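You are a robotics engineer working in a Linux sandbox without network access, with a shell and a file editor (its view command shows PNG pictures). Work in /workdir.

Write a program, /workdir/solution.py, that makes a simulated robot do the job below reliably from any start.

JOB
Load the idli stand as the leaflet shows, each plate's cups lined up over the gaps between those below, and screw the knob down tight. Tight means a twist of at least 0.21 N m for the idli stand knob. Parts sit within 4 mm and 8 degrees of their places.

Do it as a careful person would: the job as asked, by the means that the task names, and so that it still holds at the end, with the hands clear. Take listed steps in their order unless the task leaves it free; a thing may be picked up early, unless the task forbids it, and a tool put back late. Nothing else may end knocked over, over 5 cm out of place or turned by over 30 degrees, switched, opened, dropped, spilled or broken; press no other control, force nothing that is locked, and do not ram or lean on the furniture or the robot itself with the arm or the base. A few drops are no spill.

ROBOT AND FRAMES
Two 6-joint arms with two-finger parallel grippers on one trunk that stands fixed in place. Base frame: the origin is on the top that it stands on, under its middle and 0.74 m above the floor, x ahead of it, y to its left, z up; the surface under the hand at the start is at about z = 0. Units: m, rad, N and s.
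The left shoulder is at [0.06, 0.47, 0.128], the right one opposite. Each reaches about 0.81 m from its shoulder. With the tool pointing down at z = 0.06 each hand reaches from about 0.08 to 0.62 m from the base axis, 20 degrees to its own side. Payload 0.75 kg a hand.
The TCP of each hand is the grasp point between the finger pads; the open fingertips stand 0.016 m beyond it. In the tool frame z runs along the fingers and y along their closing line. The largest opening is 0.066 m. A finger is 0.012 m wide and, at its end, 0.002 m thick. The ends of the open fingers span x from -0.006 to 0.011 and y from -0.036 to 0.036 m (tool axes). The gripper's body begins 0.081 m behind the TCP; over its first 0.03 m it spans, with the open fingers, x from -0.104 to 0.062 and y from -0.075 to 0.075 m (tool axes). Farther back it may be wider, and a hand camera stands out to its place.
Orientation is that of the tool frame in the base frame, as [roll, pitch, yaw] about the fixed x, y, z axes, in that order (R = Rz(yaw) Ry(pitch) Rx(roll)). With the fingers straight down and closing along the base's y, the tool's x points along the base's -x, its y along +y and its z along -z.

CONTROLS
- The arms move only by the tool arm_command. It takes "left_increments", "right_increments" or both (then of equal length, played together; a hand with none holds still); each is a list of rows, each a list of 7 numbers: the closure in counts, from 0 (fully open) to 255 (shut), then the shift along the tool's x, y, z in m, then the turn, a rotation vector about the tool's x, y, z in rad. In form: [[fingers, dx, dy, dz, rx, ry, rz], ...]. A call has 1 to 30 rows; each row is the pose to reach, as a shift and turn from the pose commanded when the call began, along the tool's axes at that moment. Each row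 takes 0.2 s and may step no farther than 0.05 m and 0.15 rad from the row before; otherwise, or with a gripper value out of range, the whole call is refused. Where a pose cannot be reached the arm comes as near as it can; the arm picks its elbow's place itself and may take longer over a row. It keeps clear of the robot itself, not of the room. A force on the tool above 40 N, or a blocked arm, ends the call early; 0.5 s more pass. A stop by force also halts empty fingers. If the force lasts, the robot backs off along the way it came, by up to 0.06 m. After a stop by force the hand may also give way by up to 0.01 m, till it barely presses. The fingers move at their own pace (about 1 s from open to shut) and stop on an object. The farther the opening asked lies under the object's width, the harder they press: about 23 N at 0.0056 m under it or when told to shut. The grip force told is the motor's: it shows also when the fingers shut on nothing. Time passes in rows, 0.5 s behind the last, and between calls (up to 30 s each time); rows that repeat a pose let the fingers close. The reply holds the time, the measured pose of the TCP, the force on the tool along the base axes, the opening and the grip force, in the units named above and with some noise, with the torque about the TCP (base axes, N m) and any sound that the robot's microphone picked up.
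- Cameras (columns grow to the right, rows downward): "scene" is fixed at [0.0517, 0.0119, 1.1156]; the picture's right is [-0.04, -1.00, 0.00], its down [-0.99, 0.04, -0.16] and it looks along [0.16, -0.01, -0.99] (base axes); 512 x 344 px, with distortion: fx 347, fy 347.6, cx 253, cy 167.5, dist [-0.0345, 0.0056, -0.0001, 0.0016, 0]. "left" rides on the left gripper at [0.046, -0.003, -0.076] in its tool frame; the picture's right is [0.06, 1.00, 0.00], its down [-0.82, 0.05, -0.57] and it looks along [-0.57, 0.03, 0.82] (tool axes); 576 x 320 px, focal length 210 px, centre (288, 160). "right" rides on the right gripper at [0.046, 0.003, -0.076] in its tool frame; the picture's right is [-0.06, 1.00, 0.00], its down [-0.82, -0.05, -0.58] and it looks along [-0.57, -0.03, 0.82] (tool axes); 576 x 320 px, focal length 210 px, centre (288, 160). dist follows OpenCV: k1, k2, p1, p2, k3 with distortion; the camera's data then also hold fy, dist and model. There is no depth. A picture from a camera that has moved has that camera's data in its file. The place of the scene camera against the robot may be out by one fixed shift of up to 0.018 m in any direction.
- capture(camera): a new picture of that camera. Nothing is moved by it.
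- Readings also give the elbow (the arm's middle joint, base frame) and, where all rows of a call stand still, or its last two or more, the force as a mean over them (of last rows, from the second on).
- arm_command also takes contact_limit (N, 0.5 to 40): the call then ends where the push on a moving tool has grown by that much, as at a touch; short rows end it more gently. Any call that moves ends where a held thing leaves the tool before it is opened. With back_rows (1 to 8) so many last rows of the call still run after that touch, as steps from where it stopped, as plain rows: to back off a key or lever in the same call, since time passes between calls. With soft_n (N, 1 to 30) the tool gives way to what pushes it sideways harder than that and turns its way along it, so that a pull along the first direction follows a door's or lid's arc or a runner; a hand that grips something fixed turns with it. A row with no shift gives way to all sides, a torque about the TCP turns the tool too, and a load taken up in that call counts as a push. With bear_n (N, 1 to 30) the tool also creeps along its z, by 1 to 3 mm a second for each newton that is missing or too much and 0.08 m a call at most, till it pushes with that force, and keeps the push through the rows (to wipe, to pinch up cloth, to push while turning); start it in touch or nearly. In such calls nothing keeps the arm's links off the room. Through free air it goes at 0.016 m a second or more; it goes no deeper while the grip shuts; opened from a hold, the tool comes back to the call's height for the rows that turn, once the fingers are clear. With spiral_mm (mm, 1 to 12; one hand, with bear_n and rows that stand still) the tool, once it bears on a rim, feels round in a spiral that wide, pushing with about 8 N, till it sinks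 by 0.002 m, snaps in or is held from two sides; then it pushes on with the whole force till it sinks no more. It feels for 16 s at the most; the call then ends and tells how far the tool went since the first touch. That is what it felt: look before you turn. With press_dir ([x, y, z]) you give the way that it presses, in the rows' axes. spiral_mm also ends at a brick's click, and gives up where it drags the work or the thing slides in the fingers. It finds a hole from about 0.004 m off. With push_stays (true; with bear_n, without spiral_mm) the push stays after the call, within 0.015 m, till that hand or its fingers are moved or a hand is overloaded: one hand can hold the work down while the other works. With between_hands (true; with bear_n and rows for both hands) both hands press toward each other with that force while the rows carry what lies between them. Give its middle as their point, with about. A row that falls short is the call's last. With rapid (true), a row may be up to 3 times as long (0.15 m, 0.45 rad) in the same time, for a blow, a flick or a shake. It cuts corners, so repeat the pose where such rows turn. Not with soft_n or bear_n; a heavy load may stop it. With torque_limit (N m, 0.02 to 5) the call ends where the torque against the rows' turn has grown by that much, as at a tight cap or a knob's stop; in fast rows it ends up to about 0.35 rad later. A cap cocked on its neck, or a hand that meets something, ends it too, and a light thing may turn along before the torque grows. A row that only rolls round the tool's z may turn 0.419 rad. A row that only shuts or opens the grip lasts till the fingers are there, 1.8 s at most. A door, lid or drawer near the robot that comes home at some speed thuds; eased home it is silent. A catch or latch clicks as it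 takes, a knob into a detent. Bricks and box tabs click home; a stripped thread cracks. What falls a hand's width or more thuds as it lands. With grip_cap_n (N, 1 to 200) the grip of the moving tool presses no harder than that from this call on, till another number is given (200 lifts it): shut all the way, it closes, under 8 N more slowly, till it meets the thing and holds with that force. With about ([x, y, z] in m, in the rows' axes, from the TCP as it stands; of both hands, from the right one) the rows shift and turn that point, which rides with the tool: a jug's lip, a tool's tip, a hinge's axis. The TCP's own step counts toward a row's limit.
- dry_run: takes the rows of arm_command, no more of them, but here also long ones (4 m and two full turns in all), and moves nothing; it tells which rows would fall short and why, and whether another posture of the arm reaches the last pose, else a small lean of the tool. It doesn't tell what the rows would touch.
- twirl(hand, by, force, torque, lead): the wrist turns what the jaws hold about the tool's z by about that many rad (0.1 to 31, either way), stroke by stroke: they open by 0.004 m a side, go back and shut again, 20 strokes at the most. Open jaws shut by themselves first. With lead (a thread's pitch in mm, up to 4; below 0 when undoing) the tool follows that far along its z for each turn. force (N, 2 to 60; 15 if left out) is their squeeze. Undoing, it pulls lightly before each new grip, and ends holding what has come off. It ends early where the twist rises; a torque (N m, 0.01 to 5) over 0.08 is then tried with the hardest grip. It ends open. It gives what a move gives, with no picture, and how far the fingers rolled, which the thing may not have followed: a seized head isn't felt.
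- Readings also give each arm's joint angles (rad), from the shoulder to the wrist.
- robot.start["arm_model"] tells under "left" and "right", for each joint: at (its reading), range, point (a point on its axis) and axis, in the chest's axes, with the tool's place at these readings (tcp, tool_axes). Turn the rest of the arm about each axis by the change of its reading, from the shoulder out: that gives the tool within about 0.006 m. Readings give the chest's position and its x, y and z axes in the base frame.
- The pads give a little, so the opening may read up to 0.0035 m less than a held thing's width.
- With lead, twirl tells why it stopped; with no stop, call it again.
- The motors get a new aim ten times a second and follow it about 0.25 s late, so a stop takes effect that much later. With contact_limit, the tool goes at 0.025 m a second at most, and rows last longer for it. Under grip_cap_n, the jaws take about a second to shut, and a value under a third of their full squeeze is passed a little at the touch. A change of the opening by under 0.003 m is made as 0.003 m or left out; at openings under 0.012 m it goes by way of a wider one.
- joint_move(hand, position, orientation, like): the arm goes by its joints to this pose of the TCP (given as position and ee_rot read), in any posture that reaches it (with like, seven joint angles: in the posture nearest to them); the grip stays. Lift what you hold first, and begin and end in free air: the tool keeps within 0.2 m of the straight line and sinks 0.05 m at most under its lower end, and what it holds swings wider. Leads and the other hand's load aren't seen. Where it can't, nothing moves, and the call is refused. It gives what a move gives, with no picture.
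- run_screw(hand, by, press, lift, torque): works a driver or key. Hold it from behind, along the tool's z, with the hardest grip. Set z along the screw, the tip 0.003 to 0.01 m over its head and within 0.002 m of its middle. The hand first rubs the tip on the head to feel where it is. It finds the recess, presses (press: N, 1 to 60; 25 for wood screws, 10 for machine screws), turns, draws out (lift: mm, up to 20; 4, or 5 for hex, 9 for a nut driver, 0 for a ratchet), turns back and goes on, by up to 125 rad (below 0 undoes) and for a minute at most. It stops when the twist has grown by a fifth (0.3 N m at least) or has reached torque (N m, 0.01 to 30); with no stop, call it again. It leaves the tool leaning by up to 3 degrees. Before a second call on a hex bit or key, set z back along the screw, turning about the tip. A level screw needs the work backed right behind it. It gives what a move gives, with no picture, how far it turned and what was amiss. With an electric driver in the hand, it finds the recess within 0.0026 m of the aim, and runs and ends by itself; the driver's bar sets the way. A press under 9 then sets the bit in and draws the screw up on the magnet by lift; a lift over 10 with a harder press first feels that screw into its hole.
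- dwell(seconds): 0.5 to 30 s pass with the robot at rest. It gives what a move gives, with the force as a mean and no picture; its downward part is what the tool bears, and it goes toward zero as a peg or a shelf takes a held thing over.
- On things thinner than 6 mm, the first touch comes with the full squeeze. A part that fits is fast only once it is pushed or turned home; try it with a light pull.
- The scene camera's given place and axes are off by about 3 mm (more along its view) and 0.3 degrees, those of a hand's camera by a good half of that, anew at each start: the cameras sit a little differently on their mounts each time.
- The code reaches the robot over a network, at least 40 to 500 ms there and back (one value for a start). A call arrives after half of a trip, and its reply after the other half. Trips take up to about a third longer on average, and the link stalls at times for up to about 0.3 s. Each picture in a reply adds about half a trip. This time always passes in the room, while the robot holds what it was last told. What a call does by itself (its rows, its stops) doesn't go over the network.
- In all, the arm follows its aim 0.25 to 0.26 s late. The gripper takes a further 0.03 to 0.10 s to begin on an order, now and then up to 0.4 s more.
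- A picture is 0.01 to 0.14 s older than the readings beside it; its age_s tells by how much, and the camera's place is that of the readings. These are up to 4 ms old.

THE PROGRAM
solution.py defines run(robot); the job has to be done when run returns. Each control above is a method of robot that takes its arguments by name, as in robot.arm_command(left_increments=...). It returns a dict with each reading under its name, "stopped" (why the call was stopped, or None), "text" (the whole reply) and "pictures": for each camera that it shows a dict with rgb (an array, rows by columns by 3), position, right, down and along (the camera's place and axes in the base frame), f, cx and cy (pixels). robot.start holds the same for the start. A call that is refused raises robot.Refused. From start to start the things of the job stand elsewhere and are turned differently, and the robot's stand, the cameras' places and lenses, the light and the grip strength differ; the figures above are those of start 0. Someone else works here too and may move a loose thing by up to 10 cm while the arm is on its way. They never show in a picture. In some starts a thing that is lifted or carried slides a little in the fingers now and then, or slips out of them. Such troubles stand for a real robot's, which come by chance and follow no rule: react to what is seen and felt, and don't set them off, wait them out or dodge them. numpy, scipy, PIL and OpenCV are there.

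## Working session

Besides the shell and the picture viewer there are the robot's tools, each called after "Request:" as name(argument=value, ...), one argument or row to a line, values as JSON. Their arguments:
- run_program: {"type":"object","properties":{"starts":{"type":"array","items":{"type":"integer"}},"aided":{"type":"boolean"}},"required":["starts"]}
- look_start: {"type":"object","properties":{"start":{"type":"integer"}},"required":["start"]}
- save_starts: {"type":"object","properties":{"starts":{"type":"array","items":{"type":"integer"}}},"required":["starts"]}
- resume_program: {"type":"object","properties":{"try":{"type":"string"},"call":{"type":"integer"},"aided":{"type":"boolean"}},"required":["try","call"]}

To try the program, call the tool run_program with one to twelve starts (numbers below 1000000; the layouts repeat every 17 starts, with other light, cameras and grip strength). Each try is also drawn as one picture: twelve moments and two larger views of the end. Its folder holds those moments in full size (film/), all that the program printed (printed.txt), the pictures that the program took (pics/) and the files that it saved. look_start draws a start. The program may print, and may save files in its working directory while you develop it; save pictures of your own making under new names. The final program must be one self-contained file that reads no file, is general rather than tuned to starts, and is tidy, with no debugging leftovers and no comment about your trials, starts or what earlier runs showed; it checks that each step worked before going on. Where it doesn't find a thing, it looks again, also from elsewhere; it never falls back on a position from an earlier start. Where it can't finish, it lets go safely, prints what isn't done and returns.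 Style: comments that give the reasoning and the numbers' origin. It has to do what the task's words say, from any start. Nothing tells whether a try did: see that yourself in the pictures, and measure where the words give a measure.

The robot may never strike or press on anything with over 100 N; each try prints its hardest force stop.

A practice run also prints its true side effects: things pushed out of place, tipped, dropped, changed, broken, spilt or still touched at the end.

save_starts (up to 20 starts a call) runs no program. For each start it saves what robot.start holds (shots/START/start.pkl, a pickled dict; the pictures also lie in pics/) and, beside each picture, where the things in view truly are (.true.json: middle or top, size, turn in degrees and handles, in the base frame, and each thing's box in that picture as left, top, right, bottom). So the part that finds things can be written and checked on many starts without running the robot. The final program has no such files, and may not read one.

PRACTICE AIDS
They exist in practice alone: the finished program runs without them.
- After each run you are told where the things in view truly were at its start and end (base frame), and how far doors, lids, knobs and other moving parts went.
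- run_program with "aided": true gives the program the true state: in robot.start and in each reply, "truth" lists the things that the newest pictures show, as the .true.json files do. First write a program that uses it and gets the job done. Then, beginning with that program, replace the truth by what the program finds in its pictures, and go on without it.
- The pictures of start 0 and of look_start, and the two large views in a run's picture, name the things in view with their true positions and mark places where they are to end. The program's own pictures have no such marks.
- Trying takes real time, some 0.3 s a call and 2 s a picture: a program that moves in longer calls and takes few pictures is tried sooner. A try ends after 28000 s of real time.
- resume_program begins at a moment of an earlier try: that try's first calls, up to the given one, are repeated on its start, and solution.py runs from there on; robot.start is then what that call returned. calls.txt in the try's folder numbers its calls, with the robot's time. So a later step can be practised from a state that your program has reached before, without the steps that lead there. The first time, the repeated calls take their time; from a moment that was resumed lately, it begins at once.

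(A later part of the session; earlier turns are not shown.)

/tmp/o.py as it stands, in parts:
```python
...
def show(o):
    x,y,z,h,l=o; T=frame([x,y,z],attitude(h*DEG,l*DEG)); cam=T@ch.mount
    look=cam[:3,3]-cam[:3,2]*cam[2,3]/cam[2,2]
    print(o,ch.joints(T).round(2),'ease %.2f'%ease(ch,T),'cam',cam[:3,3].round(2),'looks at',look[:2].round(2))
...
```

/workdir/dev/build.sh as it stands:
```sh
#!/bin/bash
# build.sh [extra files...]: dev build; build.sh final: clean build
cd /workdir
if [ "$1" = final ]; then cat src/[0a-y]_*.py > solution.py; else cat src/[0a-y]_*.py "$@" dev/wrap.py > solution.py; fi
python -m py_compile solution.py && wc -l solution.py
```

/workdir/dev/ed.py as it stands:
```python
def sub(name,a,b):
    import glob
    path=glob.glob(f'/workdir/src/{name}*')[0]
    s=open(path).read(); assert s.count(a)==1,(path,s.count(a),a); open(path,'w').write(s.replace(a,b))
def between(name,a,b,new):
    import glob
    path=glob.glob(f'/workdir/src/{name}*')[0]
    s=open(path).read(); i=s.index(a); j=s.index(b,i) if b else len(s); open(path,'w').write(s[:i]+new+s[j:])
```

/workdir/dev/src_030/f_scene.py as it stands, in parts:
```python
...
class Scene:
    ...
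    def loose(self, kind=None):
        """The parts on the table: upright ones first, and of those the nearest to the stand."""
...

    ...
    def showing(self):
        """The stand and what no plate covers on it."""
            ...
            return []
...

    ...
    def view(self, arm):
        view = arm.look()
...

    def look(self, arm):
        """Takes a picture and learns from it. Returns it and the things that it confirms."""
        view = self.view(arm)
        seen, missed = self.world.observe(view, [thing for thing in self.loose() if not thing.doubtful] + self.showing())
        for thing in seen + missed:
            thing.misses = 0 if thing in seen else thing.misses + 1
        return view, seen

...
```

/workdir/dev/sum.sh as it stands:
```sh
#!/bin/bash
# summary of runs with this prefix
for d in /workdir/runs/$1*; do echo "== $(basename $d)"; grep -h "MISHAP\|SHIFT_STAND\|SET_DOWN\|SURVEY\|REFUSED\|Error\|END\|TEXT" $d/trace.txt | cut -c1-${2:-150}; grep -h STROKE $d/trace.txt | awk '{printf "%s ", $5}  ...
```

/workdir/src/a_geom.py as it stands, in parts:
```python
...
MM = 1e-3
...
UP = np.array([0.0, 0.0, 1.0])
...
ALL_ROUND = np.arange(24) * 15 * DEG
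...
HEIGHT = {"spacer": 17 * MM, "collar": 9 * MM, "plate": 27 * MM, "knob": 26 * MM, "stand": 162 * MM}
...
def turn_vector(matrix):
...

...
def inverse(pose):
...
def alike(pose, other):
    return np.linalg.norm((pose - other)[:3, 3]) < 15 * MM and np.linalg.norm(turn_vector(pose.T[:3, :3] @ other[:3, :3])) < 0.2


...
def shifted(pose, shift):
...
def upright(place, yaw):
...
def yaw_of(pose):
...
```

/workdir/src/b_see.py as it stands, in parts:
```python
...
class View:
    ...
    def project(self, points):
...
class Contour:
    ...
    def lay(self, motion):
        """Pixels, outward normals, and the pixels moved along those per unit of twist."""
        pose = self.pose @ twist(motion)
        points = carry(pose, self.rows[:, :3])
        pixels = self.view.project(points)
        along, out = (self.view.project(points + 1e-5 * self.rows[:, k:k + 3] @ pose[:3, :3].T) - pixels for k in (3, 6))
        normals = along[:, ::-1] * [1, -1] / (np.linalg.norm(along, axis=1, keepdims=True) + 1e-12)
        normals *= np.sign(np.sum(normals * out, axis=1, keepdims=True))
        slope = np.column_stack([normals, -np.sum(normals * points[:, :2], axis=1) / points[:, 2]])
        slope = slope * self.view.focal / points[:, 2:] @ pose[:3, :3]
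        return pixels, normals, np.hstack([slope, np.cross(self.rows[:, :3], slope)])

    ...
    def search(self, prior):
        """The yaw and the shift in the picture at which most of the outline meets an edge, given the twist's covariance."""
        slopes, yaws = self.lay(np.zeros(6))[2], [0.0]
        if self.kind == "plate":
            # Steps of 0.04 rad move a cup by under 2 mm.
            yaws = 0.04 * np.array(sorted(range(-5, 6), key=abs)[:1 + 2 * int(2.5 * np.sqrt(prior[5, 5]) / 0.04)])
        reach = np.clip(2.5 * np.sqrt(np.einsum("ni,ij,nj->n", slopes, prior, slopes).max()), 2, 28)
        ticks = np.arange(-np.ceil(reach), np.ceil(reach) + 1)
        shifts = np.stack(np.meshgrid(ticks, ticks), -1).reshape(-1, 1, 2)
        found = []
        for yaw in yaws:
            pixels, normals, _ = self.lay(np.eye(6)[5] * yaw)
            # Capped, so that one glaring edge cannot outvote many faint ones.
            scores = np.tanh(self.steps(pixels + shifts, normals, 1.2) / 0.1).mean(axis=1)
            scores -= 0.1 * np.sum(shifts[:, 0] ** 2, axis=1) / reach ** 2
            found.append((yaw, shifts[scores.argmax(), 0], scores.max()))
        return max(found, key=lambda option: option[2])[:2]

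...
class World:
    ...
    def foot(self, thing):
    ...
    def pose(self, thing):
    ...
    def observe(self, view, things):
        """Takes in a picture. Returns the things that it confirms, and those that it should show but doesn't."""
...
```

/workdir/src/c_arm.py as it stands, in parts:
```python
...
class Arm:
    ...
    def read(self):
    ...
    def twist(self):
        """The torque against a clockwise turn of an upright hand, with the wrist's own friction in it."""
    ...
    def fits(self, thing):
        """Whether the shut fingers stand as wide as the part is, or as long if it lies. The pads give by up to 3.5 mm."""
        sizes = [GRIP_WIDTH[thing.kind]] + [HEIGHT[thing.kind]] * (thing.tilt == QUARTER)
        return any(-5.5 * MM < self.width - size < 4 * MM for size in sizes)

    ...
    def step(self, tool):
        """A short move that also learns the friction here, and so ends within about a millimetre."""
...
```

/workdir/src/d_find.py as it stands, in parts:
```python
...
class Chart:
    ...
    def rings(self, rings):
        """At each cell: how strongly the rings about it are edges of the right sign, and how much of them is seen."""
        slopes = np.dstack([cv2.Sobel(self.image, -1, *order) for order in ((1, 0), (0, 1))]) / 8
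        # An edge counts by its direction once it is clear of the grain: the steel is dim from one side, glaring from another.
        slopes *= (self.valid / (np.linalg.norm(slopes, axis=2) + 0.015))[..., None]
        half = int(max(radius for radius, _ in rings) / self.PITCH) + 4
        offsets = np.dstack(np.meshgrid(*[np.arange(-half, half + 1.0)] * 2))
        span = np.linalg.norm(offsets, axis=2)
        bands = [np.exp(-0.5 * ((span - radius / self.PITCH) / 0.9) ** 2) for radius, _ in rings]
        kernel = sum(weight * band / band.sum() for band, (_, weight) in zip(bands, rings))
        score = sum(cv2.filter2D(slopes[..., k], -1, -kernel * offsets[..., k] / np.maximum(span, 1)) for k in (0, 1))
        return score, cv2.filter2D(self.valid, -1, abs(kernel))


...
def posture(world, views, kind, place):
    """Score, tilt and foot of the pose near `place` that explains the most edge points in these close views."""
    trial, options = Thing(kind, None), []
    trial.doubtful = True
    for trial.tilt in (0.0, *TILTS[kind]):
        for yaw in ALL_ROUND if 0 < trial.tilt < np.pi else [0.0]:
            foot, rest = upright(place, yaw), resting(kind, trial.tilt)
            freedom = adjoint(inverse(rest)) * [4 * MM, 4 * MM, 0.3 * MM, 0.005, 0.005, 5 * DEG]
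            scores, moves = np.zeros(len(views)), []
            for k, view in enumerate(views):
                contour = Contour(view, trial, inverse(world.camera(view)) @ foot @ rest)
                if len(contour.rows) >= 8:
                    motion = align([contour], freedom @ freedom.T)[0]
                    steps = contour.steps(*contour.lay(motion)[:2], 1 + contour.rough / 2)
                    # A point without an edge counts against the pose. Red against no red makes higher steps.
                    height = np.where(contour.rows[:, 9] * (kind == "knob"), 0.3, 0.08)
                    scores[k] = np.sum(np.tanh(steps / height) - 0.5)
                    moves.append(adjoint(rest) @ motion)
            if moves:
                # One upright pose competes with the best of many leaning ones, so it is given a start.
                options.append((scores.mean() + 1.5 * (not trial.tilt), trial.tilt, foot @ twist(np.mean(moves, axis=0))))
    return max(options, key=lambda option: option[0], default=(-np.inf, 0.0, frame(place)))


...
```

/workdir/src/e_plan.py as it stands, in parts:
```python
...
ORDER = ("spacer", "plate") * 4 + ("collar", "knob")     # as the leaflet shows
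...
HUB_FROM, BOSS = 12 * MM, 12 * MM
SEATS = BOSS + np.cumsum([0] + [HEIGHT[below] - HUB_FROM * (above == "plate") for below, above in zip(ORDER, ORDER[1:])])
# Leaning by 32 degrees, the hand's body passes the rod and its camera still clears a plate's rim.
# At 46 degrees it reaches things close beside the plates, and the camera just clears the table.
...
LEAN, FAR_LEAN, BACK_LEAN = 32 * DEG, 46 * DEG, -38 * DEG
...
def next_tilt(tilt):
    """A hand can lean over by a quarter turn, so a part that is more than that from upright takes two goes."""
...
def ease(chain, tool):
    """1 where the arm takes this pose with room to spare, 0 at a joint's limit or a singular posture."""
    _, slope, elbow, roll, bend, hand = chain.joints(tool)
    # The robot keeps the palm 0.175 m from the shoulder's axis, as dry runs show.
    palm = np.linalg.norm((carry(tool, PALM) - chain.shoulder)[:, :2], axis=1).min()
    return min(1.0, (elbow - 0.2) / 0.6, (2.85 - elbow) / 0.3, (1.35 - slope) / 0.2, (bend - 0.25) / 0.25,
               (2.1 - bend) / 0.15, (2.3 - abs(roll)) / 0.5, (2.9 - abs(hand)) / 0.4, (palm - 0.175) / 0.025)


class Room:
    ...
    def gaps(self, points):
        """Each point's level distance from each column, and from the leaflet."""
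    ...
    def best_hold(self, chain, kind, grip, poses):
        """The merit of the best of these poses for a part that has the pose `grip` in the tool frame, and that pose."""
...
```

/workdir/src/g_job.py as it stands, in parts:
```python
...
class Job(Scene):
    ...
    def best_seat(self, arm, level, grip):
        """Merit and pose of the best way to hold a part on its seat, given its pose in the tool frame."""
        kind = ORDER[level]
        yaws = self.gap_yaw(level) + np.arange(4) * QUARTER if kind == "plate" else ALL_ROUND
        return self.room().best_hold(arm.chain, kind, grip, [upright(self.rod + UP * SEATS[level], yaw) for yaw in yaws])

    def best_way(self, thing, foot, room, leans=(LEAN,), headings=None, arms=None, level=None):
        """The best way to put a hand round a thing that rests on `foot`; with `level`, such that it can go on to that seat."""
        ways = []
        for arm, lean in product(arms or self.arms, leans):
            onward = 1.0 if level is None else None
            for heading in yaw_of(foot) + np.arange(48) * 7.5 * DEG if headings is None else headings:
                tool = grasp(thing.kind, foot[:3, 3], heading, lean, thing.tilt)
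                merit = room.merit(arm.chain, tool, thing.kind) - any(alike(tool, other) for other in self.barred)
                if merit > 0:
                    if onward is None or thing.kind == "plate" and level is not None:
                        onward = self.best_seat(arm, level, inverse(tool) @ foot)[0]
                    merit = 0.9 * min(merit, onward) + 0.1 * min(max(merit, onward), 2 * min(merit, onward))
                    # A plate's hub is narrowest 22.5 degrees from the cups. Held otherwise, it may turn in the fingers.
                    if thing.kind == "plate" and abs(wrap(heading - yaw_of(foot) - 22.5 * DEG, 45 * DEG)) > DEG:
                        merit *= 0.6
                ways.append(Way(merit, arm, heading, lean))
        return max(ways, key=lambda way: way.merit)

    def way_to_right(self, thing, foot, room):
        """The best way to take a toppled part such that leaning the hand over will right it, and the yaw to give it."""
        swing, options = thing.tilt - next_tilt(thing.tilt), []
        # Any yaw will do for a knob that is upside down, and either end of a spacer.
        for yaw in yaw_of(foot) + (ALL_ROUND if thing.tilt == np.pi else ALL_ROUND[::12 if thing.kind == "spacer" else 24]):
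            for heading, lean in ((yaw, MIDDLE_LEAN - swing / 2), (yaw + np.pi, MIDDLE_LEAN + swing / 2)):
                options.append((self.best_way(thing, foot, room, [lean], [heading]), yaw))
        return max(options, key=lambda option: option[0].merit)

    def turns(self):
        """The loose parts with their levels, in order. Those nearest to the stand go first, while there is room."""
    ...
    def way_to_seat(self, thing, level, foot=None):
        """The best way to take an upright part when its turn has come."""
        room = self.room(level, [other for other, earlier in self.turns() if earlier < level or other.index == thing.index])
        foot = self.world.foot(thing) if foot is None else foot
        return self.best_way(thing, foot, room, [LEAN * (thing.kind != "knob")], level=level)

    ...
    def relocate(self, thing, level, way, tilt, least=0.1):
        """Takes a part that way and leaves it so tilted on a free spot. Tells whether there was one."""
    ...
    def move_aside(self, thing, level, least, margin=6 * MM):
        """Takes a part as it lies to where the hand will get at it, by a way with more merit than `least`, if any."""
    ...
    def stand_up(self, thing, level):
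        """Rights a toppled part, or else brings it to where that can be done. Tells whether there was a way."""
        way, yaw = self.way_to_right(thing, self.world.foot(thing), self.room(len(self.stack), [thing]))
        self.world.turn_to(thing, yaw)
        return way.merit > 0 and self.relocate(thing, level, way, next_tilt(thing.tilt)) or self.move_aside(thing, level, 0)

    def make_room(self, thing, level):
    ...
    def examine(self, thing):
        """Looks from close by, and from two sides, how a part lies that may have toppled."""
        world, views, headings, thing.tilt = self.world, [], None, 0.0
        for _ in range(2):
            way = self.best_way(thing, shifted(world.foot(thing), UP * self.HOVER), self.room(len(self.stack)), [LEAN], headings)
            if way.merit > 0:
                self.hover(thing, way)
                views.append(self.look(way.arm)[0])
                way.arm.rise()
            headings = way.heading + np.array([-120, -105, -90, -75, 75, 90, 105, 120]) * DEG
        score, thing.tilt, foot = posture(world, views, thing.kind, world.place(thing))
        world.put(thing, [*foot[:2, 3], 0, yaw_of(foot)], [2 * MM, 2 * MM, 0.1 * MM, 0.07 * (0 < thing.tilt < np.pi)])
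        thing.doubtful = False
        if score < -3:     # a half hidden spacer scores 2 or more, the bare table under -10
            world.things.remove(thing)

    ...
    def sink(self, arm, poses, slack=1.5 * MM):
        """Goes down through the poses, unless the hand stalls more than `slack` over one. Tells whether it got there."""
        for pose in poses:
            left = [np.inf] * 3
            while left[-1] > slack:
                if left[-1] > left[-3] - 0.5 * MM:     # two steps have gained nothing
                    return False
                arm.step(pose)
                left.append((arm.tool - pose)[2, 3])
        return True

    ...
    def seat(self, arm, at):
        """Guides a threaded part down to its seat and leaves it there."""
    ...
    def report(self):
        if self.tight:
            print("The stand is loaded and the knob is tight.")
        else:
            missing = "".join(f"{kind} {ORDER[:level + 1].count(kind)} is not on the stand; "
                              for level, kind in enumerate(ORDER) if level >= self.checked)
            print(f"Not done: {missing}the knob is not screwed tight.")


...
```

```bash
cd /workdir && cp -r src dev/src_032 && cat > src/0_doc.py <<'E'
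"""Loads the idli stand: four times a spacer and a plate, then the collar, then the knob, screwed tight.

Each plate is turned an eighth of a turn from the one below, which puts its four cups over the gaps.

The bores leave the rod well under a millimetre of play, while the hands' read poses are millimetres and
degrees off. So every move rests on the hand cameras:

- `World` fits the parts' outlines to each picture, and so learns both where they are and how the arms err.
- `Arm` moves a hand to a true pose, making up for those errors and for the joints' friction.
- `Scene` finds the things, and notices when one is no longer where it was.
- `Job` picks the next step from what is known, does it and checks it. After a `Mishap` (a slip, a drop, a
  thing moved by someone else) it empties the hands, looks for everything again and goes on from there.

Poses are 4 x 4 matrices in the base frame; units are m, rad and N.
"""
E
python - <<'E'
exec(open('dev/ed.py').read())
sub('a','''    return np.linalg.norm((pose - other)[:3, 3]) < 15 * MM and np.linalg.norm(turn_vector(pose.T[:3, :3] @ other[:3, :3])) < 0.2
''','''    step = inverse(pose) @ other
    return np.linalg.norm(step[:3, 3]) < 15 * MM and np.linalg.norm(turn_vector(step[:3, :3])) < 0.2
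''')
sub('b','''        along, out = (self.view.project(points + 1e-5 * self.rows[:, k:k + 3] @ pose[:3, :3].T) - pixels for k in (3, 6))
''','''        along, out = (self.view.project(points + 1e-5 * directions @ pose[:3, :3].T) - pixels
                      for directions in (self.rows[:, 3:6], self.rows[:, 6:9]))
''')
sub('b','''        """The yaw and the shift in the picture at which most of the outline meets an edge, given the twist's covariance."""''',
'''        """The yaw and the shift in pixels at which most of the outline meets an edge, given the twist's covariance."""''')
sub('c','''        """Whether the shut fingers stand as wide as the part is, or as long if it lies. The pads give by up to 3.5 mm."""''',
'''        """Whether the shut fingers span the part's width, or its length if it lies. The pads give by up to 3.5 mm."""''')
sub('d','''        # An edge counts by its direction once it is clear of the grain: the steel is dim from one side, glaring from another.''',
'''        # Once clear of the grain, an edge counts by its direction alone: steel is dim or glaring as the light falls.''')
sub('d','''                options.append((scores.mean() + 1.5 * (not trial.tilt), trial.tilt, foot @ twist(np.mean(moves, axis=0))))
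''','''                score = scores.mean() + 1.5 * (not trial.tilt)
                options.append((score, trial.tilt, foot @ twist(np.mean(moves, axis=0))))
''')
sub('e','''SEATS = BOSS + np.cumsum([0] + [HEIGHT[below] - HUB_FROM * (above == "plate") for below, above in zip(ORDER, ORDER[1:])])
''','''SEATS = np.cumsum([BOSS] + [HEIGHT[below] - HUB_FROM * (above == "plate") for below, above in zip(ORDER, ORDER[1:])])
''')
sub('e',"    # The robot keeps the palm 0.175 m from the shoulder's axis, as dry runs show.","    # The robot's own guard keeps the palm 0.175 m from the shoulder's axis.")
sub('f','''        seen, missed = self.world.observe(view, [thing for thing in self.loose() if not thing.doubtful] + self.showing())
''','''        known = [thing for thing in self.loose() if not thing.doubtful]
        seen, missed = self.world.observe(view, known + self.showing())
''')
sub('g','''        return self.room().best_hold(arm.chain, kind, grip, [upright(self.rod + UP * SEATS[level], yaw) for yaw in yaws])
''','''        poses = [upright(self.rod + UP * SEATS[level], yaw) for yaw in yaws]
        return self.room().best_hold(arm.chain, kind, grip, poses)
''')
sub('g','''        """The best way to put a hand round a thing that rests on `foot`; with `level`, such that it can go on to that seat."""''',
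'''        """The best way to take a thing that rests on `foot`; with `level`, such that it can go on to that seat."""''')
sub('g','''        for yaw in yaw_of(foot) + (ALL_ROUND if thing.tilt == np.pi else ALL_ROUND[::12 if thing.kind == "spacer" else 24]):
''','''        for yaw in yaw_of(foot) + ALL_ROUND[::1 if thing.tilt == np.pi else 12 if thing.kind == "spacer" else 24]:
''')
sub('g','''        room = self.room(level, [other for other, earlier in self.turns() if earlier < level or other.index == thing.index])
''','''        gone = [other for other, its_level in self.turns() if its_level < level or other.index == thing.index]
        room = self.room(level, gone)
''')
sub('g','''        return way.merit > 0 and self.relocate(thing, level, way, next_tilt(thing.tilt)) or self.move_aside(thing, level, 0)
''','''        righted = way.merit > 0 and self.relocate(thing, level, way, next_tilt(thing.tilt))
        return righted or self.move_aside(thing, level, 0)
''')
sub('g','''        world, views, headings, thing.tilt = self.world, [], None, 0.0
        for _ in range(2):
            way = self.best_way(thing, shifted(world.foot(thing), UP * self.HOVER), self.room(len(self.stack)), [LEAN], headings)
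''','''        world, views, headings, thing.tilt = self.world, [], None, 0.0
        for _ in range(2):
            raised = shifted(world.foot(thing), UP * self.HOVER)
            way = self.best_way(thing, raised, self.room(len(self.stack)), [LEAN], headings)
''')
sub('g','''        """Goes down through the poses, unless the hand stalls more than `slack` over one. Tells whether it got there."""''',
'''        """Goes down through the poses, unless it stalls more than `slack` over one. Tells whether it got there."""''')
sub('g','''            missing = "".join(f"{kind} {ORDER[:level + 1].count(kind)} is not on the stand; "
                              for level, kind in enumerate(ORDER) if level >= self.checked)
            print(f"Not done: {missing}the knob is not screwed tight.")
''','''            left = Counter(ORDER[max(self.checked, len(self.stack) * (len(self.stack) == len(ORDER))):])
            missing = "".join(f"{count} {kind}{'s' * (count > 1)} not on the stand; " for kind, count in left.items())
            print(f"Not done: {missing}the knob is not screwed tight.")
''')
E
grep -n "checked" src/*.py
```

```text
src/g_job.py:20:        self.checked = 0         # so many parts have been seen on their seats
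src/g_job.py:357:        self.checked = len(self.stack)
src/g_job.py:383:        self.checked = len(self.stack)
src/g_job.py:464:        if self.checked < level:
src/g_job.py:552:            left = Counter(ORDER[max(self.checked, len(self.stack) * (len(self.stack) == len(ORDER))):])
```

```bash
cd /workdir && python - <<'E'
exec(open('dev/ed.py').read())
sub('g','''            left = Counter(ORDER[max(self.checked, len(self.stack) * (len(self.stack) == len(ORDER))):])
''','''            left = Counter(ORDER[self.checked:])
''')
E
awk 'length>120 {print FILENAME":"FNR": "length": "$0}' src/*.py; dev/build.sh
```

```text
1878 solution.py
```

Request:
run_program(
  starts=[85,86,87,88,89,90,91,92,93,94,95,96],
  aided=true,
)

```text
start 85: the program ran to its end; ended at 1106 s after 762 calls; force stops 0; side effects: none; picture: runs/033_start85/film.png
truly, at the start (base frame, m): idli stand middle [0.309, 0.042, 0.081], turned -92.0 degrees; plate spacer middle [0.467, 0.034, 0.009], turned 110.0 degrees; filled idli plate middle [0.359, 0.229, 0.014], turned -92.0 degrees; plate spacer middle [0.161, 0.188, 0.009], turned 74.0 degrees; filled idli plate middle [0.379, -0.136, 0.014], turned -8.0 degrees; plate spacer middle [0.237, 0.14, 0.009], turned 112.0 degrees; filled idli plate middle [0.363, 0.477, 0.014], turned -77.0 degrees; plate spacer middle [0.22, -0.12, 0.009], turned -22.0 degrees; filled idli plate middle [0.149, -0.296, 0.014], turned 160.0 degrees; locking collar middle [0.41, 0.097, 0.005], turned 117.0 degrees; idli stand knob middle [0.142, 0.049, 0.013], turned -66.0 degrees; idli stand leaflet middle [0.61, 0.047, 0.133], turned -91.0 degrees
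truly, at the end (base frame, m): idli stand middle [0.255, -0.018, 0.081], turned -92.0 degrees; filled idli plate middle [0.255, -0.017, 0.062], turned 130.0 degrees; filled idli plate middle [0.255, -0.019, 0.03], turned -5.0 degrees; filled idli plate middle [0.255, -0.018, 0.126], turned 130.0 degrees; filled idli plate middle [0.256, -0.018, 0.094], turned -5.0 degrees; locking collar middle [0.255, -0.018, 0.144], turned 120.0 degrees; idli stand knob middle [0.255, -0.018, 0.162], turned -108.0 degrees
The stand is loaded and the knob is tight.
calls 762 t 1106.1 level 10 tight True

start 86: the program ran to its end; ended at 1172 s after 816 calls; force stops 0; side effects: none; picture: runs/033_start86/film.png
truly, at the start (base frame, m): idli stand middle [0.3, -0.008, 0.081], turned 86.0 degrees; plate spacer middle [0.083, 0.046, 0.009], turned 63.0 degrees; filled idli plate middle [0.4, 0.175, 0.014], turned -82.0 degrees; plate spacer middle [0.42, 0.051, 0.009], turned -44.0 degrees; filled idli plate middle [0.391, -0.19, 0.014], turned -95.0 degrees; plate spacer middle [0.184, 0.069, 0.009], turned 136.0 degrees; filled idli plate middle [0.329, 0.359, 0.014], turned -64.0 degrees; plate spacer middle [0.249, -0.183, 0.009], turned -116.0 degrees; filled idli plate middle [0.322, -0.392, 0.014], turned -92.0 degrees; locking collar middle [0.251, 0.168, 0.005], turned 126.0 degrees; idli stand knob middle [0.197, -0.009, 0.013], turned -118.0 degrees; idli stand leaflet middle [0.615, 0.086, 0.133], turned -91.0 degrees
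truly, at the end (base frame, m): idli stand middle [0.298, -0.037, 0.081], turned 84.0 degrees; filled idli plate middle [0.297, -0.037, 0.062], turned -47.0 degrees; filled idli plate middle [0.298, -0.036, 0.03], turned 177.0 degrees; filled idli plate middle [0.297, -0.038, 0.126], turned -48.0 degrees; filled idli plate middle [0.297, -0.037, 0.094], turned -2.0 degrees; locking collar middle [0.297, -0.037, 0.144], turned 153.0 degrees; idli stand knob middle [0.298, -0.037, 0.162], turned -47.0 degrees
The stand is loaded and the knob is tight.
calls 816 t 1172.2 level 10 tight True

start 87: the program ran to its end; ended at 1613 s after 917 calls; force stops 0; side effects: none; picture: runs/033_start87/film.png
truly, at the start (base frame, m): idli stand middle [0.31, -0.01, 0.081], turned -90.0 degrees; plate spacer middle [0.199, 0.023, 0.009], turned 95.0 degrees; filled idli plate middle [0.381, 0.185, 0.014], turned -105.0 degrees; plate spacer middle [0.265, -0.096, 0.009], turned 121.0 degrees; filled idli plate middle [0.37, -0.219, 0.014], turned -99.0 degrees; plate spacer middle [0.113, 0.024, 0.009], turned 18.0 degrees; filled idli plate middle [0.267, 0.433, 0.014], turned 161.0 degrees; plate spacer middle [0.208, -0.189, 0.009], turned 169.0 degrees; filled idli plate middle [0.292, -0.442, 0.014], turned 8.0 degrees; locking collar middle [0.221, 0.086, 0.005], turned 85.0 degrees; idli stand knob middle [0.174, -0.052, 0.013], turned -86.0 degrees; idli stand leaflet middle [0.609, -0.01, 0.133], turned -90.0 degrees
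truly, at the end (base frame, m): idli stand middle [0.313, 0.036, 0.081], turned -93.0 degrees; filled idli plate middle [0.312, 0.037, 0.03], turned -4.0 degrees; filled idli plate middle [0.313, 0.035, 0.062], turned -140.0 degrees; filled idli plate middle [0.313, 0.036, 0.094], turned -5.0 degrees; filled idli plate middle [0.313, 0.037, 0.126], turned 129.0 degrees; locking collar middle [0.313, 0.037, 0.144], turned 47.0 degrees; idli stand knob middle [0.313, 0.036, 0.162], turned -114.0 degrees
The stand is loaded and the knob is tight.
calls 917 t 1613.2 level 10 tight True

start 88: the program ran to its end; ended at 1123 s after 805 calls; force stops 0; side effects: none; picture: runs/033_start88/film.png
truly, at the start (base frame, m): idli stand middle [0.26, -0.068, 0.081], turned -90.0 degrees; plate spacer middle [0.049, -0.078, 0.009], turned 60.0 degrees; filled idli plate middle [0.353, 0.103, 0.014], turned -93.0 degrees; plate spacer middle [0.081, -0.009, 0.009], turned 179.0 degrees; filled idli plate middle [0.349, -0.269, 0.014], turned -97.0 degrees; plate spacer middle [0.133, -0.021, 0.009], turned 76.0 degrees; filled idli plate middle [0.3, 0.324, 0.014], turned -58.0 degrees; plate spacer middle [0.093, -0.222, 0.009], turned 91.0 degrees; filled idli plate middle [0.271, -0.512, 0.014], turned -11.0 degrees; locking collar middle [0.108, -0.125, 0.005], turned 11.0 degrees; idli stand knob middle [0.214, -0.224, 0.013], turned -79.0 degrees; idli stand leaflet middle [0.568, -0.072, 0.133], turned -90.0 degrees
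truly, at the end (base frame, m): idli stand middle [0.262, -0.069, 0.081], turned -93.0 degrees; filled idli plate middle [0.263, -0.069, 0.03], turned 177.0 degrees; filled idli plate middle [0.263, -0.068, 0.062], turned -49.0 degrees; filled idli plate middle [0.263, -0.069, 0.094], turned 176.0 degrees; filled idli plate middle [0.262, -0.068, 0.126], turned 131.0 degrees; locking collar middle [0.262, -0.069, 0.144], turned 20.0 degrees; idli stand knob middle [0.262, -0.069, 0.162], turned 27.0 degrees
The stand is loaded and the knob is tight.
calls 805 t 1122.8 level 10 tight True

start 89: the program ran to its end; ended at 1086 s after 757 calls; force stops 0; side effects: none; picture: runs/033_start89/film.png
truly, at the start (base frame, m): idli stand middle [0.337, 0.048, 0.081], turned -83.0 degrees; plate spacer middle [0.279, 0.143, 0.009], turned -172.0 degrees; filled idli plate middle [0.409, 0.222, 0.014], turned -85.0 degrees; plate spacer middle [0.167, 0.067, 0.009], turned -154.0 degrees; filled idli plate middle [0.393, -0.159, 0.014], turned -96.0 degrees; plate spacer middle [0.209, -0.07, 0.009], turned -58.0 degrees; filled idli plate middle [0.334, 0.437, 0.014], turned 91.0 degrees; plate spacer middle [0.116, 0.014, 0.009], turned -19.0 degrees; filled idli plate middle [0.31, -0.397, 0.014], turned 100.0 degrees; locking collar middle [0.12, 0.109, 0.005], turned -17.0 degrees; idli stand knob middle [0.175, -0.011, 0.013], turned -71.0 degrees; idli stand leaflet middle [0.616, 0.034, 0.133], turned -91.0 degrees
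truly, at the end (base frame, m): idli stand middle [0.331, 0.049, 0.081], turned -94.0 degrees; filled idli plate middle [0.331, 0.05, 0.03], turned -13.0 degrees; filled idli plate middle [0.331, 0.049, 0.062], turned -147.0 degrees; filled idli plate middle [0.331, 0.049, 0.094], turned 78.0 degrees; filled idli plate middle [0.331, 0.05, 0.126], turned -147.0 degrees; locking collar middle [0.331, 0.05, 0.144], turned 42.0 degrees; idli stand knob middle [0.331, 0.049, 0.162], turned -32.0 degrees
The stand is loaded and the knob is tight.
calls 757 t 1085.5 level 10 tight True

start 90: the program ran to its end; ended at 1464 s after 1043 calls; force stops 0; side effects: none; picture: runs/033_start90/film.png
truly, at the start (base frame, m): idli stand middle [0.248, 0.034, 0.081], turned -93.0 degrees; plate spacer middle [0.37, 0.045, 0.009], turned -161.0 degrees; filled idli plate middle [0.358, 0.27, 0.014], turned -98.0 degrees; plate spacer middle [0.144, 0.05, 0.009], turned -139.0 degrees; filled idli plate middle [0.34, -0.154, 0.014], turned -104.0 degrees; plate spacer middle [0.405, 0.12, 0.009], turned -44.0 degrees; filled idli plate middle [0.189, 0.308, 0.014], turned -95.0 degrees; plate spacer middle [0.109, -0.25, 0.009], turned 115.0 degrees; filled idli plate middle [0.234, -0.321, 0.014], turned -93.0 degrees; locking collar middle [0.122, 0.156, 0.005], turned -118.0 degrees; idli stand knob middle [0.141, -0.018, 0.013], turned -73.0 degrees; idli stand leaflet middle [0.568, 0.015, 0.133], turned -89.0 degrees
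truly, at the end (base frame, m): idli stand middle [0.252, 0.041, 0.081], turned -98.0 degrees; filled idli plate middle [0.252, 0.042, 0.062], turned -52.0 degrees; filled idli plate middle [0.251, 0.041, 0.03], turned -6.0 degrees; filled idli plate middle [0.252, 0.041, 0.094], turned -6.0 degrees; filled idli plate middle [0.252, 0.041, 0.126], turned 39.0 degrees; locking collar middle [0.252, 0.041, 0.144], turned -154.0 degrees; idli stand knob middle [0.252, 0.041, 0.162], turned -161.0 degrees
The stand is loaded and the knob is tight.
calls 1043 t 1463.6 level 10 tight True

start 91: the program ran to its end; ended at 1245 s after 881 calls; force stops 0; side effects: none; picture: runs/033_start91/film.png
truly, at the start (base frame, m): idli stand middle [0.307, -0.005, 0.081], turned 171.0 degrees; plate spacer middle [0.466, 0.03, 0.009], turned -60.0 degrees; filled idli plate middle [0.411, 0.192, 0.014], turned -83.0 degrees; plate spacer middle [0.184, -0.21, 0.009], turned -168.0 degrees; filled idli plate middle [0.384, -0.192, 0.014], turned -105.0 degrees; plate spacer middle [0.171, 0.01, 0.009], turned -74.0 degrees; filled idli plate middle [0.332, 0.413, 0.014], turned 10.0 degrees; plate spacer middle [0.162, -0.254, 0.009], turned 143.0 degrees; filled idli plate middle [0.27, -0.437, 0.014], turned 116.0 degrees; locking collar middle [0.191, -0.094, 0.005], turned 34.0 degrees; idli stand knob middle [0.142, -0.04, 0.013], turned 97.0 degrees; idli stand leaflet middle [0.616, -0.022, 0.133], turned -90.0 degrees
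truly, at the end (base frame, m): idli stand middle [0.299, -0.025, 0.081], turned 162.0 degrees; filled idli plate middle [0.299, -0.025, 0.062], turned -47.0 degrees; filled idli plate middle [0.298, -0.026, 0.03], turned -92.0 degrees; filled idli plate middle [0.299, -0.026, 0.126], turned -49.0 degrees; filled idli plate middle [0.299, -0.025, 0.094], turned -93.0 degrees; locking collar middle [0.299, -0.025, 0.144], turned 77.0 degrees; idli stand knob middle [0.299, -0.025, 0.162], turned 158.0 degrees
Trying again: the right arm stopped: stopped in row 4 (right hand): the held thing left the tool; the commanded pose is now the measured one.
The stand is loaded and the knob is tight.
calls 881 t 1245.2 level 10 tight True

start 92: the program ran to its end; ended at 1192 s after 831 calls; force stops 0; side effects: none; picture: runs/033_start92/film.png
truly, at the start (base frame, m): idli stand middle [0.323, -0.01, 0.081], turned -99.0 degrees; plate spacer middle [0.199, 0.067, 0.009], turned 143.0 degrees; filled idli plate middle [0.389, 0.173, 0.014], turned -84.0 degrees; plate spacer middle [0.081, -0.015, 0.009], turned 176.0 degrees; filled idli plate middle [0.4, -0.195, 0.014], turned -104.0 degrees; plate spacer middle [0.104, -0.063, 0.009], turned 119.0 degrees; filled idli plate middle [0.404, 0.402, 0.014], turned -171.0 degrees; plate spacer middle [0.234, -0.231, 0.009], turned 120.0 degrees; filled idli plate middle [0.341, -0.434, 0.014], turned 48.0 degrees; locking collar middle [0.453, -0.024, 0.005], turned -80.0 degrees; idli stand knob middle [0.157, -0.029, 0.013], turned -121.0 degrees; idli stand leaflet middle [0.615, -0.016, 0.133], turned -91.0 degrees
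truly, at the end (base frame, m): idli stand middle [0.306, -0.031, 0.081], turned -105.0 degrees; filled idli plate middle [0.305, -0.031, 0.03], turned 178.0 degrees; filled idli plate middle [0.306, -0.031, 0.062], turned -46.0 degrees; filled idli plate middle [0.305, -0.03, 0.126], turned 133.0 degrees; filled idli plate middle [0.306, -0.031, 0.094], turned -2.0 degrees; locking collar middle [0.305, -0.031, 0.144], turned 7.0 degrees; idli stand knob middle [0.306, -0.031, 0.162], turned 66.0 degrees
Trying again: the plate is not where it was seen.
The stand is loaded and the knob is tight.
calls 831 t 1191.5 level 10 tight True

start 93: the program ran to its end; ended at 2630 s after 1244 calls; force stops 0; side effects: none; picture: runs/033_start93/film.png
truly, at the start (base frame, m): idli stand middle [0.335, -0.05, 0.081], turned -91.0 degrees; plate spacer middle [0.197, -0.165, 0.009], turned -97.0 degrees; filled idli plate middle [0.39, 0.15, 0.014], turned -80.0 degrees; plate spacer middle [0.455, -0.032, 0.009], turned -20.0 degrees; filled idli plate middle [0.396, -0.237, 0.014], turned -98.0 degrees; plate spacer middle [0.246, -0.143, 0.009], turned -159.0 degrees; filled idli plate middle [0.189, 0.305, 0.014], turned -87.0 degrees; plate spacer middle [0.212, -0.264, 0.009], turned -17.0 degrees; filled idli plate middle [0.267, -0.425, 0.014], turned -87.0 degrees; locking collar middle [0.11, -0.048, 0.005], turned -137.0 degrees; idli stand knob middle [0.22, -0.022, 0.013], turned -28.0 degrees; idli stand leaflet middle [0.609, -0.06, 0.133], turned -90.0 degrees
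truly, at the end (base frame, m): idli stand middle [0.334, -0.05, 0.081], turned -91.0 degrees; filled idli plate middle [0.334, -0.05, 0.063], turned -135.0 degrees; filled idli plate middle [0.334, -0.051, 0.031], turned -180.0 degrees; filled idli plate middle [0.334, -0.049, 0.127], turned 45.0 degrees; filled idli plate middle [0.334, -0.05, 0.095], turned -180.0 degrees; locking collar middle [0.334, -0.049, 0.145], turned 165.0 degrees; idli stand knob middle [0.295, -0.106, 0.141], turned 146.0 degrees
Trying again: the knob is not where it was seen.
Trying again: no knob was found.
Trying again: no knob was found.
Trying again: no knob was found.
Trying again: no knob was found.
Trying again: no knob was found.
Trying again: no knob was found.
Trying again: no knob was found.
Trying again: no knob was found.
Trying again: no knob was found.
Not done: 1 knob not on the stand; the knob is not screwed tight.
calls 1244 t 2630.2 level 9 tight False

start 94: the program ran to its end; ended at 1106 s after 840 calls; force stops 0; side effects: none; picture: runs/033_start94/film.png
truly, at the start (base frame, m): idli stand middle [0.37, 0.023, 0.081], turned -165.0 degrees; plate spacer middle [0.087, 0.125, 0.009], turned 164.0 degrees; filled idli plate middle [0.4, 0.225, 0.014], turned -82.0 degrees; plate spacer middle [0.193, 0.061, 0.009], turned 72.0 degrees; filled idli plate middle [0.34, -0.17, 0.014], turned 163.0 degrees; plate spacer middle [0.237, 0.11, 0.009], turned 142.0 degrees; filled idli plate middle [0.253, 0.405, 0.014], turned -64.0 degrees; plate spacer middle [0.194, -0.066, 0.009], turned 87.0 degrees; filled idli plate middle [0.366, -0.413, 0.014], turned 64.0 degrees; locking collar middle [0.241, 0.064, 0.005], turned 160.0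 degrees; idli stand knob middle [0.192, 0.001, 0.013], turned -96.0 degrees; idli stand leaflet middle [0.609, 0.033, 0.133], turned -89.0 degrees
truly, at the end (base frame, m): idli stand middle [0.362, 0.046, 0.081], turned -175.0 degrees; filled idli plate middle [0.362, 0.045, 0.03], turned -11.0 degrees; filled idli plate middle [0.362, 0.046, 0.062], turned -147.0 degrees; filled idli plate middle [0.362, 0.046, 0.094], turned -12.0 degrees; filled idli plate middle [0.362, 0.045, 0.126], turned 33.0 degrees; locking collar middle [0.362, 0.045, 0.144], turned 100.0 degrees; idli stand knob middle [0.362, 0.046, 0.162], turned 17.0 degrees
The stand is loaded and the knob is tight.
calls 840 t 1106.4 level 10 tight True

start 95: the program ran to its end; ended at 1525 s after 892 calls; force stops 0; side effects: none; picture: runs/033_start95/film.png
truly, at the start (base frame, m): idli stand middle [0.357, -0.01, 0.081], turned -83.0 degrees; plate spacer middle [0.202, 0.066, 0.009], turned 177.0 degrees; filled idli plate middle [0.4, 0.175, 0.014], turned -82.0 degrees; plate spacer middle [0.252, -0.213, 0.009], turned 160.0 degrees; filled idli plate middle [0.39, -0.191, 0.014], turned -102.0 degrees; plate spacer middle [0.15, -0.095, 0.009], turned -172.0 degrees; filled idli plate middle [0.249, 0.295, 0.014], turned -90.0 degrees; plate spacer middle [0.154, -0.235, 0.009], turned -132.0 degrees; filled idli plate middle [0.327, -0.371, 0.014], turned -121.0 degrees; locking collar middle [0.196, 0.136, 0.005], turned 35.0 degrees; idli stand knob middle [0.237, -0.13, 0.013], turned -71.0 degrees; idli stand leaflet middle [0.615, -0.035, 0.133], turned -90.0 degrees
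truly, at the end (base frame, m): idli stand middle [0.322, -0.04, 0.081], turned -80.0 degrees; filled idli plate middle [0.322, -0.039, 0.062], turned -47.0 degrees; filled idli plate middle [0.323, -0.04, 0.03], turned 179.0 degrees; filled idli plate middle [0.322, -0.039, 0.126], turned -47.0 degrees; filled idli plate middle [0.323, -0.039, 0.094], turned 178.0 degrees; locking collar middle [0.322, -0.039, 0.144], turned 3.0 degrees; idli stand knob middle [0.322, -0.04, 0.162], turned 108.0 degrees
Trying again: the fingers did not get round the knob.
The stand is loaded and the knob is tight.
calls 892 t 1524.9 level 10 tight True

start 96: the program ran to its end; ended at 1534 s after 973 calls; force stops 0; side effects: none; picture: runs/033_start96/film.png
truly, at the start (base frame, m): idli stand middle [0.313, -0.067, 0.081], turned -88.0 degrees; plate spacer middle [0.113, -0.152, 0.009], turned -160.0 degrees; filled idli plate middle [0.384, 0.113, 0.014], turned -90.0 degrees; plate spacer middle [0.153, 0.001, 0.009], turned 37.0 degrees; filled idli plate middle [0.359, -0.247, 0.014], turned -97.0 degrees; plate spacer middle [0.258, 0.068, 0.009], turned -159.0 degrees; filled idli plate middle [0.381, 0.348, 0.014], turned -135.0 degrees; plate spacer middle [0.101, -0.34, 0.009], turned -166.0 degrees; filled idli plate middle [0.273, -0.395, 0.014], turned -87.0 degrees; locking collar middle [0.189, 0.071, 0.005], turned -158.0 degrees; idli stand knob middle [0.135, -0.055, 0.013], turned -76.0 degrees; idli stand leaflet middle [0.614, -0.048, 0.133], turned -91.0 degrees
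truly, at the end (base frame, m): idli stand middle [0.314, -0.059, 0.081], turned -92.0 degrees; filled idli plate middle [0.313, -0.059, 0.062], turned -49.0 degrees; filled idli plate middle [0.314, -0.058, 0.03], turned 177.0 degrees; filled idli plate middle [0.313, -0.058, 0.126], turned -139.0 degrees; filled idli plate middle [0.314, -0.059, 0.094], turned 176.0 degrees; locking collar middle [0.313, -0.058, 0.144], turned -160.0 degrees; idli stand knob middle [0.314, -0.059, 0.162], turned 125.0 degrees
Trying again: the right arm stopped: stopped in row 6 (right hand): the held thing left the tool; the commanded pose is now the measured one.
Trying again: the left arm stopped: stopped in row 4 (left hand): the held thing left the tool; the commanded pose is now the measured one.
Trying again: the left arm stopped: stopped in row 19 (left hand): the held thing left the tool; the commanded pose is now the measured one.
The stand is loaded and the knob is tight.
calls 973 t 1534.0 level 10 tight True
```

```bash
cd /workdir; dev/sum.sh 033 130 | grep -v "SURVEY\|TEXT" | head -120
```

```text
== 033_start85
[45 95] SET_DOWN 0 [  90. -120.    0.] yaw -15 tilt 0
[762 1106] END real 826 cpu 43
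0.047 0.064 0.044 0.056 0.058 0.063 0.083 0.063 0.266 [757 1094] STROKE twist 0.266 knob [255.03 -18.69 149.08] yaw -139.6
== 033_start86
[29 63] SHIFT_STAND 0 [306.12 -29.85   0.  ]
[72 128] SET_DOWN 0 [120. -90.   0.] yaw 105 tilt 0
[816 1172] END real 817 cpu 45
0.061 0.077 0.038 0.052 0.049 0.062 0.040 0.055 0.137 0.271 [811 1161] STROKE twist 0.271 knob [299.32 -36.06 149.1 ] yaw 42.5
== 033_start87
[29 73] SHIFT_STAND 0 [311.24  24.11   0.  ]
[69 156] SET_DOWN 0 [120.  90.   0.] yaw -15 tilt 0
[917 1613] END real 1131 cpu 51
0.088 0.074 0.064 0.060 0.053 0.060 0.054 0.053 0.286 [912 1599] STROKE twist 0.286 knob [314.38  34.93 148.93] yaw 129.2
== 033_start88
[805 1123] END real 828 cpu 45
0.040 0.048 0.072 0.082 0.084 0.060 0.071 0.052 0.271 [800 1112] STROKE twist 0.271 knob [264.74 -73.2  149.19] yaw -138.2
== 033_start89
[757 1086] END real 806 cpu 43
0.038 0.052 0.075 0.056 0.060 0.049 0.064 0.050 0.291 [752 1074] STROKE twist 0.291 knob [338.24  52.03 147.07] yaw 123.2
== 033_start90
[46 100] SET_DOWN 0 [ 90. 210.   0.] yaw 60 tilt 0
[77 153] SET_DOWN 0 [ 90. 150.   0.] yaw -15 tilt 0
[109 211] SET_DOWN 0 [ 90. 150.   0.] yaw -15 tilt 0
[139 250] SET_DOWN 0 [ 90. -90.   0.] yaw 30 tilt 0
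[1043 1464] END real 1070 cpu 66
0.018 0.061 0.045 0.065 0.039 0.041 0.053 0.041 0.135 0.299 [1037 1450] STROKE twist 0.299 knob [249.69  45.46 148.47] yaw 130.7
== 033_start91
[29 62] SHIFT_STAND 0 [296.39 -23.83   0.  ]
[66 117] SET_DOWN 0 [120. -90.   0.] yaw 60 tilt 0
[359 511] MISHAP the right arm stopped: stopped in row 4 (right hand): the held thing left the tool; the commanded pose is now the
[881 1245] END real 915 cpu 59
0.063 0.053 0.059 0.040 0.073 0.045 0.052 0.036 0.144 0.311 [876 1234] STROKE twist 0.311 knob [300.42 -24.42 149.26] yaw -48.6
== 033_start92
[29 61] SHIFT_STAND 0 [307.49 -30.2    0.  ]
[70 120] SET_DOWN 0 [ 300. -270.    0.] yaw 30 tilt 0
[100 168] SET_DOWN 0 [120.  30.   0.] yaw -15 tilt 0
[178 278] MISHAP the plate is not where it was seen
[831 1192] END real 851 cpu 56
0.043 0.029 0.063 0.043 0.051 0.048 0.073 0.047 0.277 [826 1180] STROKE twist 0.277 knob [307.89 -28.58 148.2 ] yaw -47.1
== 033_start93
[45 101] SET_DOWN 0 [150.   0.   0.] yaw -15 tilt 0
[627 987] MISHAP the knob is not where it was seen
[719 1214] MISHAP no knob was found
[777 1370] MISHAP no knob was found
[835 1527] MISHAP no knob was found
[893 1683] MISHAP no knob was found
[951 1838] MISHAP no knob was found
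[1009 1994] MISHAP no knob was found
[1067 2150] MISHAP no knob was found
[1125 2306] MISHAP no knob was found
[1183 2461] MISHAP no knob was found
[1244 2630] END real 1320 cpu 127
0.024 [623 982] STROKE twist 0.024 knob [335.96 -50.91 156.5 ] yaw 135.2
== 033_start94
[29 60] SHIFT_STAND 0 [352.58  55.2    0.  ]
[840 1106] END real 858 cpu 50
0.054 0.082 0.067 0.081 0.060 0.059 0.047 0.080 0.300 [835 1095] STROKE twist 0.300 knob [361.76  47.85 147.84] yaw 33.3
== 033_start95
[29 71] SHIFT_STAND 0 [337.8  -37.32   0.  ]
[54 121] SHIFT_STAND 0 [325.08 -40.83   0.  ]
[93 188] MISHAP the fingers did not get round the knob
[140 291] SET_DOWN 0 [ 180. -180.    0.] yaw -75 tilt 0
[892 1525] END real 1017 cpu 54
0.037 0.069 0.043 0.054 0.040 0.049 0.053 0.049 0.284 [886 1508] STROKE twist 0.284 knob [325.73 -39.62 148.37] yaw 42.4
== 033_start96
[74 180] SET_DOWN 0 [ 150. -300.    0.] yaw 30 tilt 0
[153 293] MISHAP the right arm stopped: stopped in row 6 (right hand): the held thing left the tool; the commanded pose is now the
[504 827] MISHAP the left arm stopped: stopped in row 4 (left hand): the held thing left the tool; the commanded pose is now the m
[553 932] MISHAP the left arm stopped: stopped in row 19 (left hand): the held thing left the tool; the commanded pose is now the 
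[973 1534] END real 1020 cpu 73
0.075 0.051 0.063 0.082 0.065 0.063 0.078 0.069 0.139 0.309 [968 1523] STROKE twist 0.309 knob [313.58 -58.75 147.77] yaw 130.5
```

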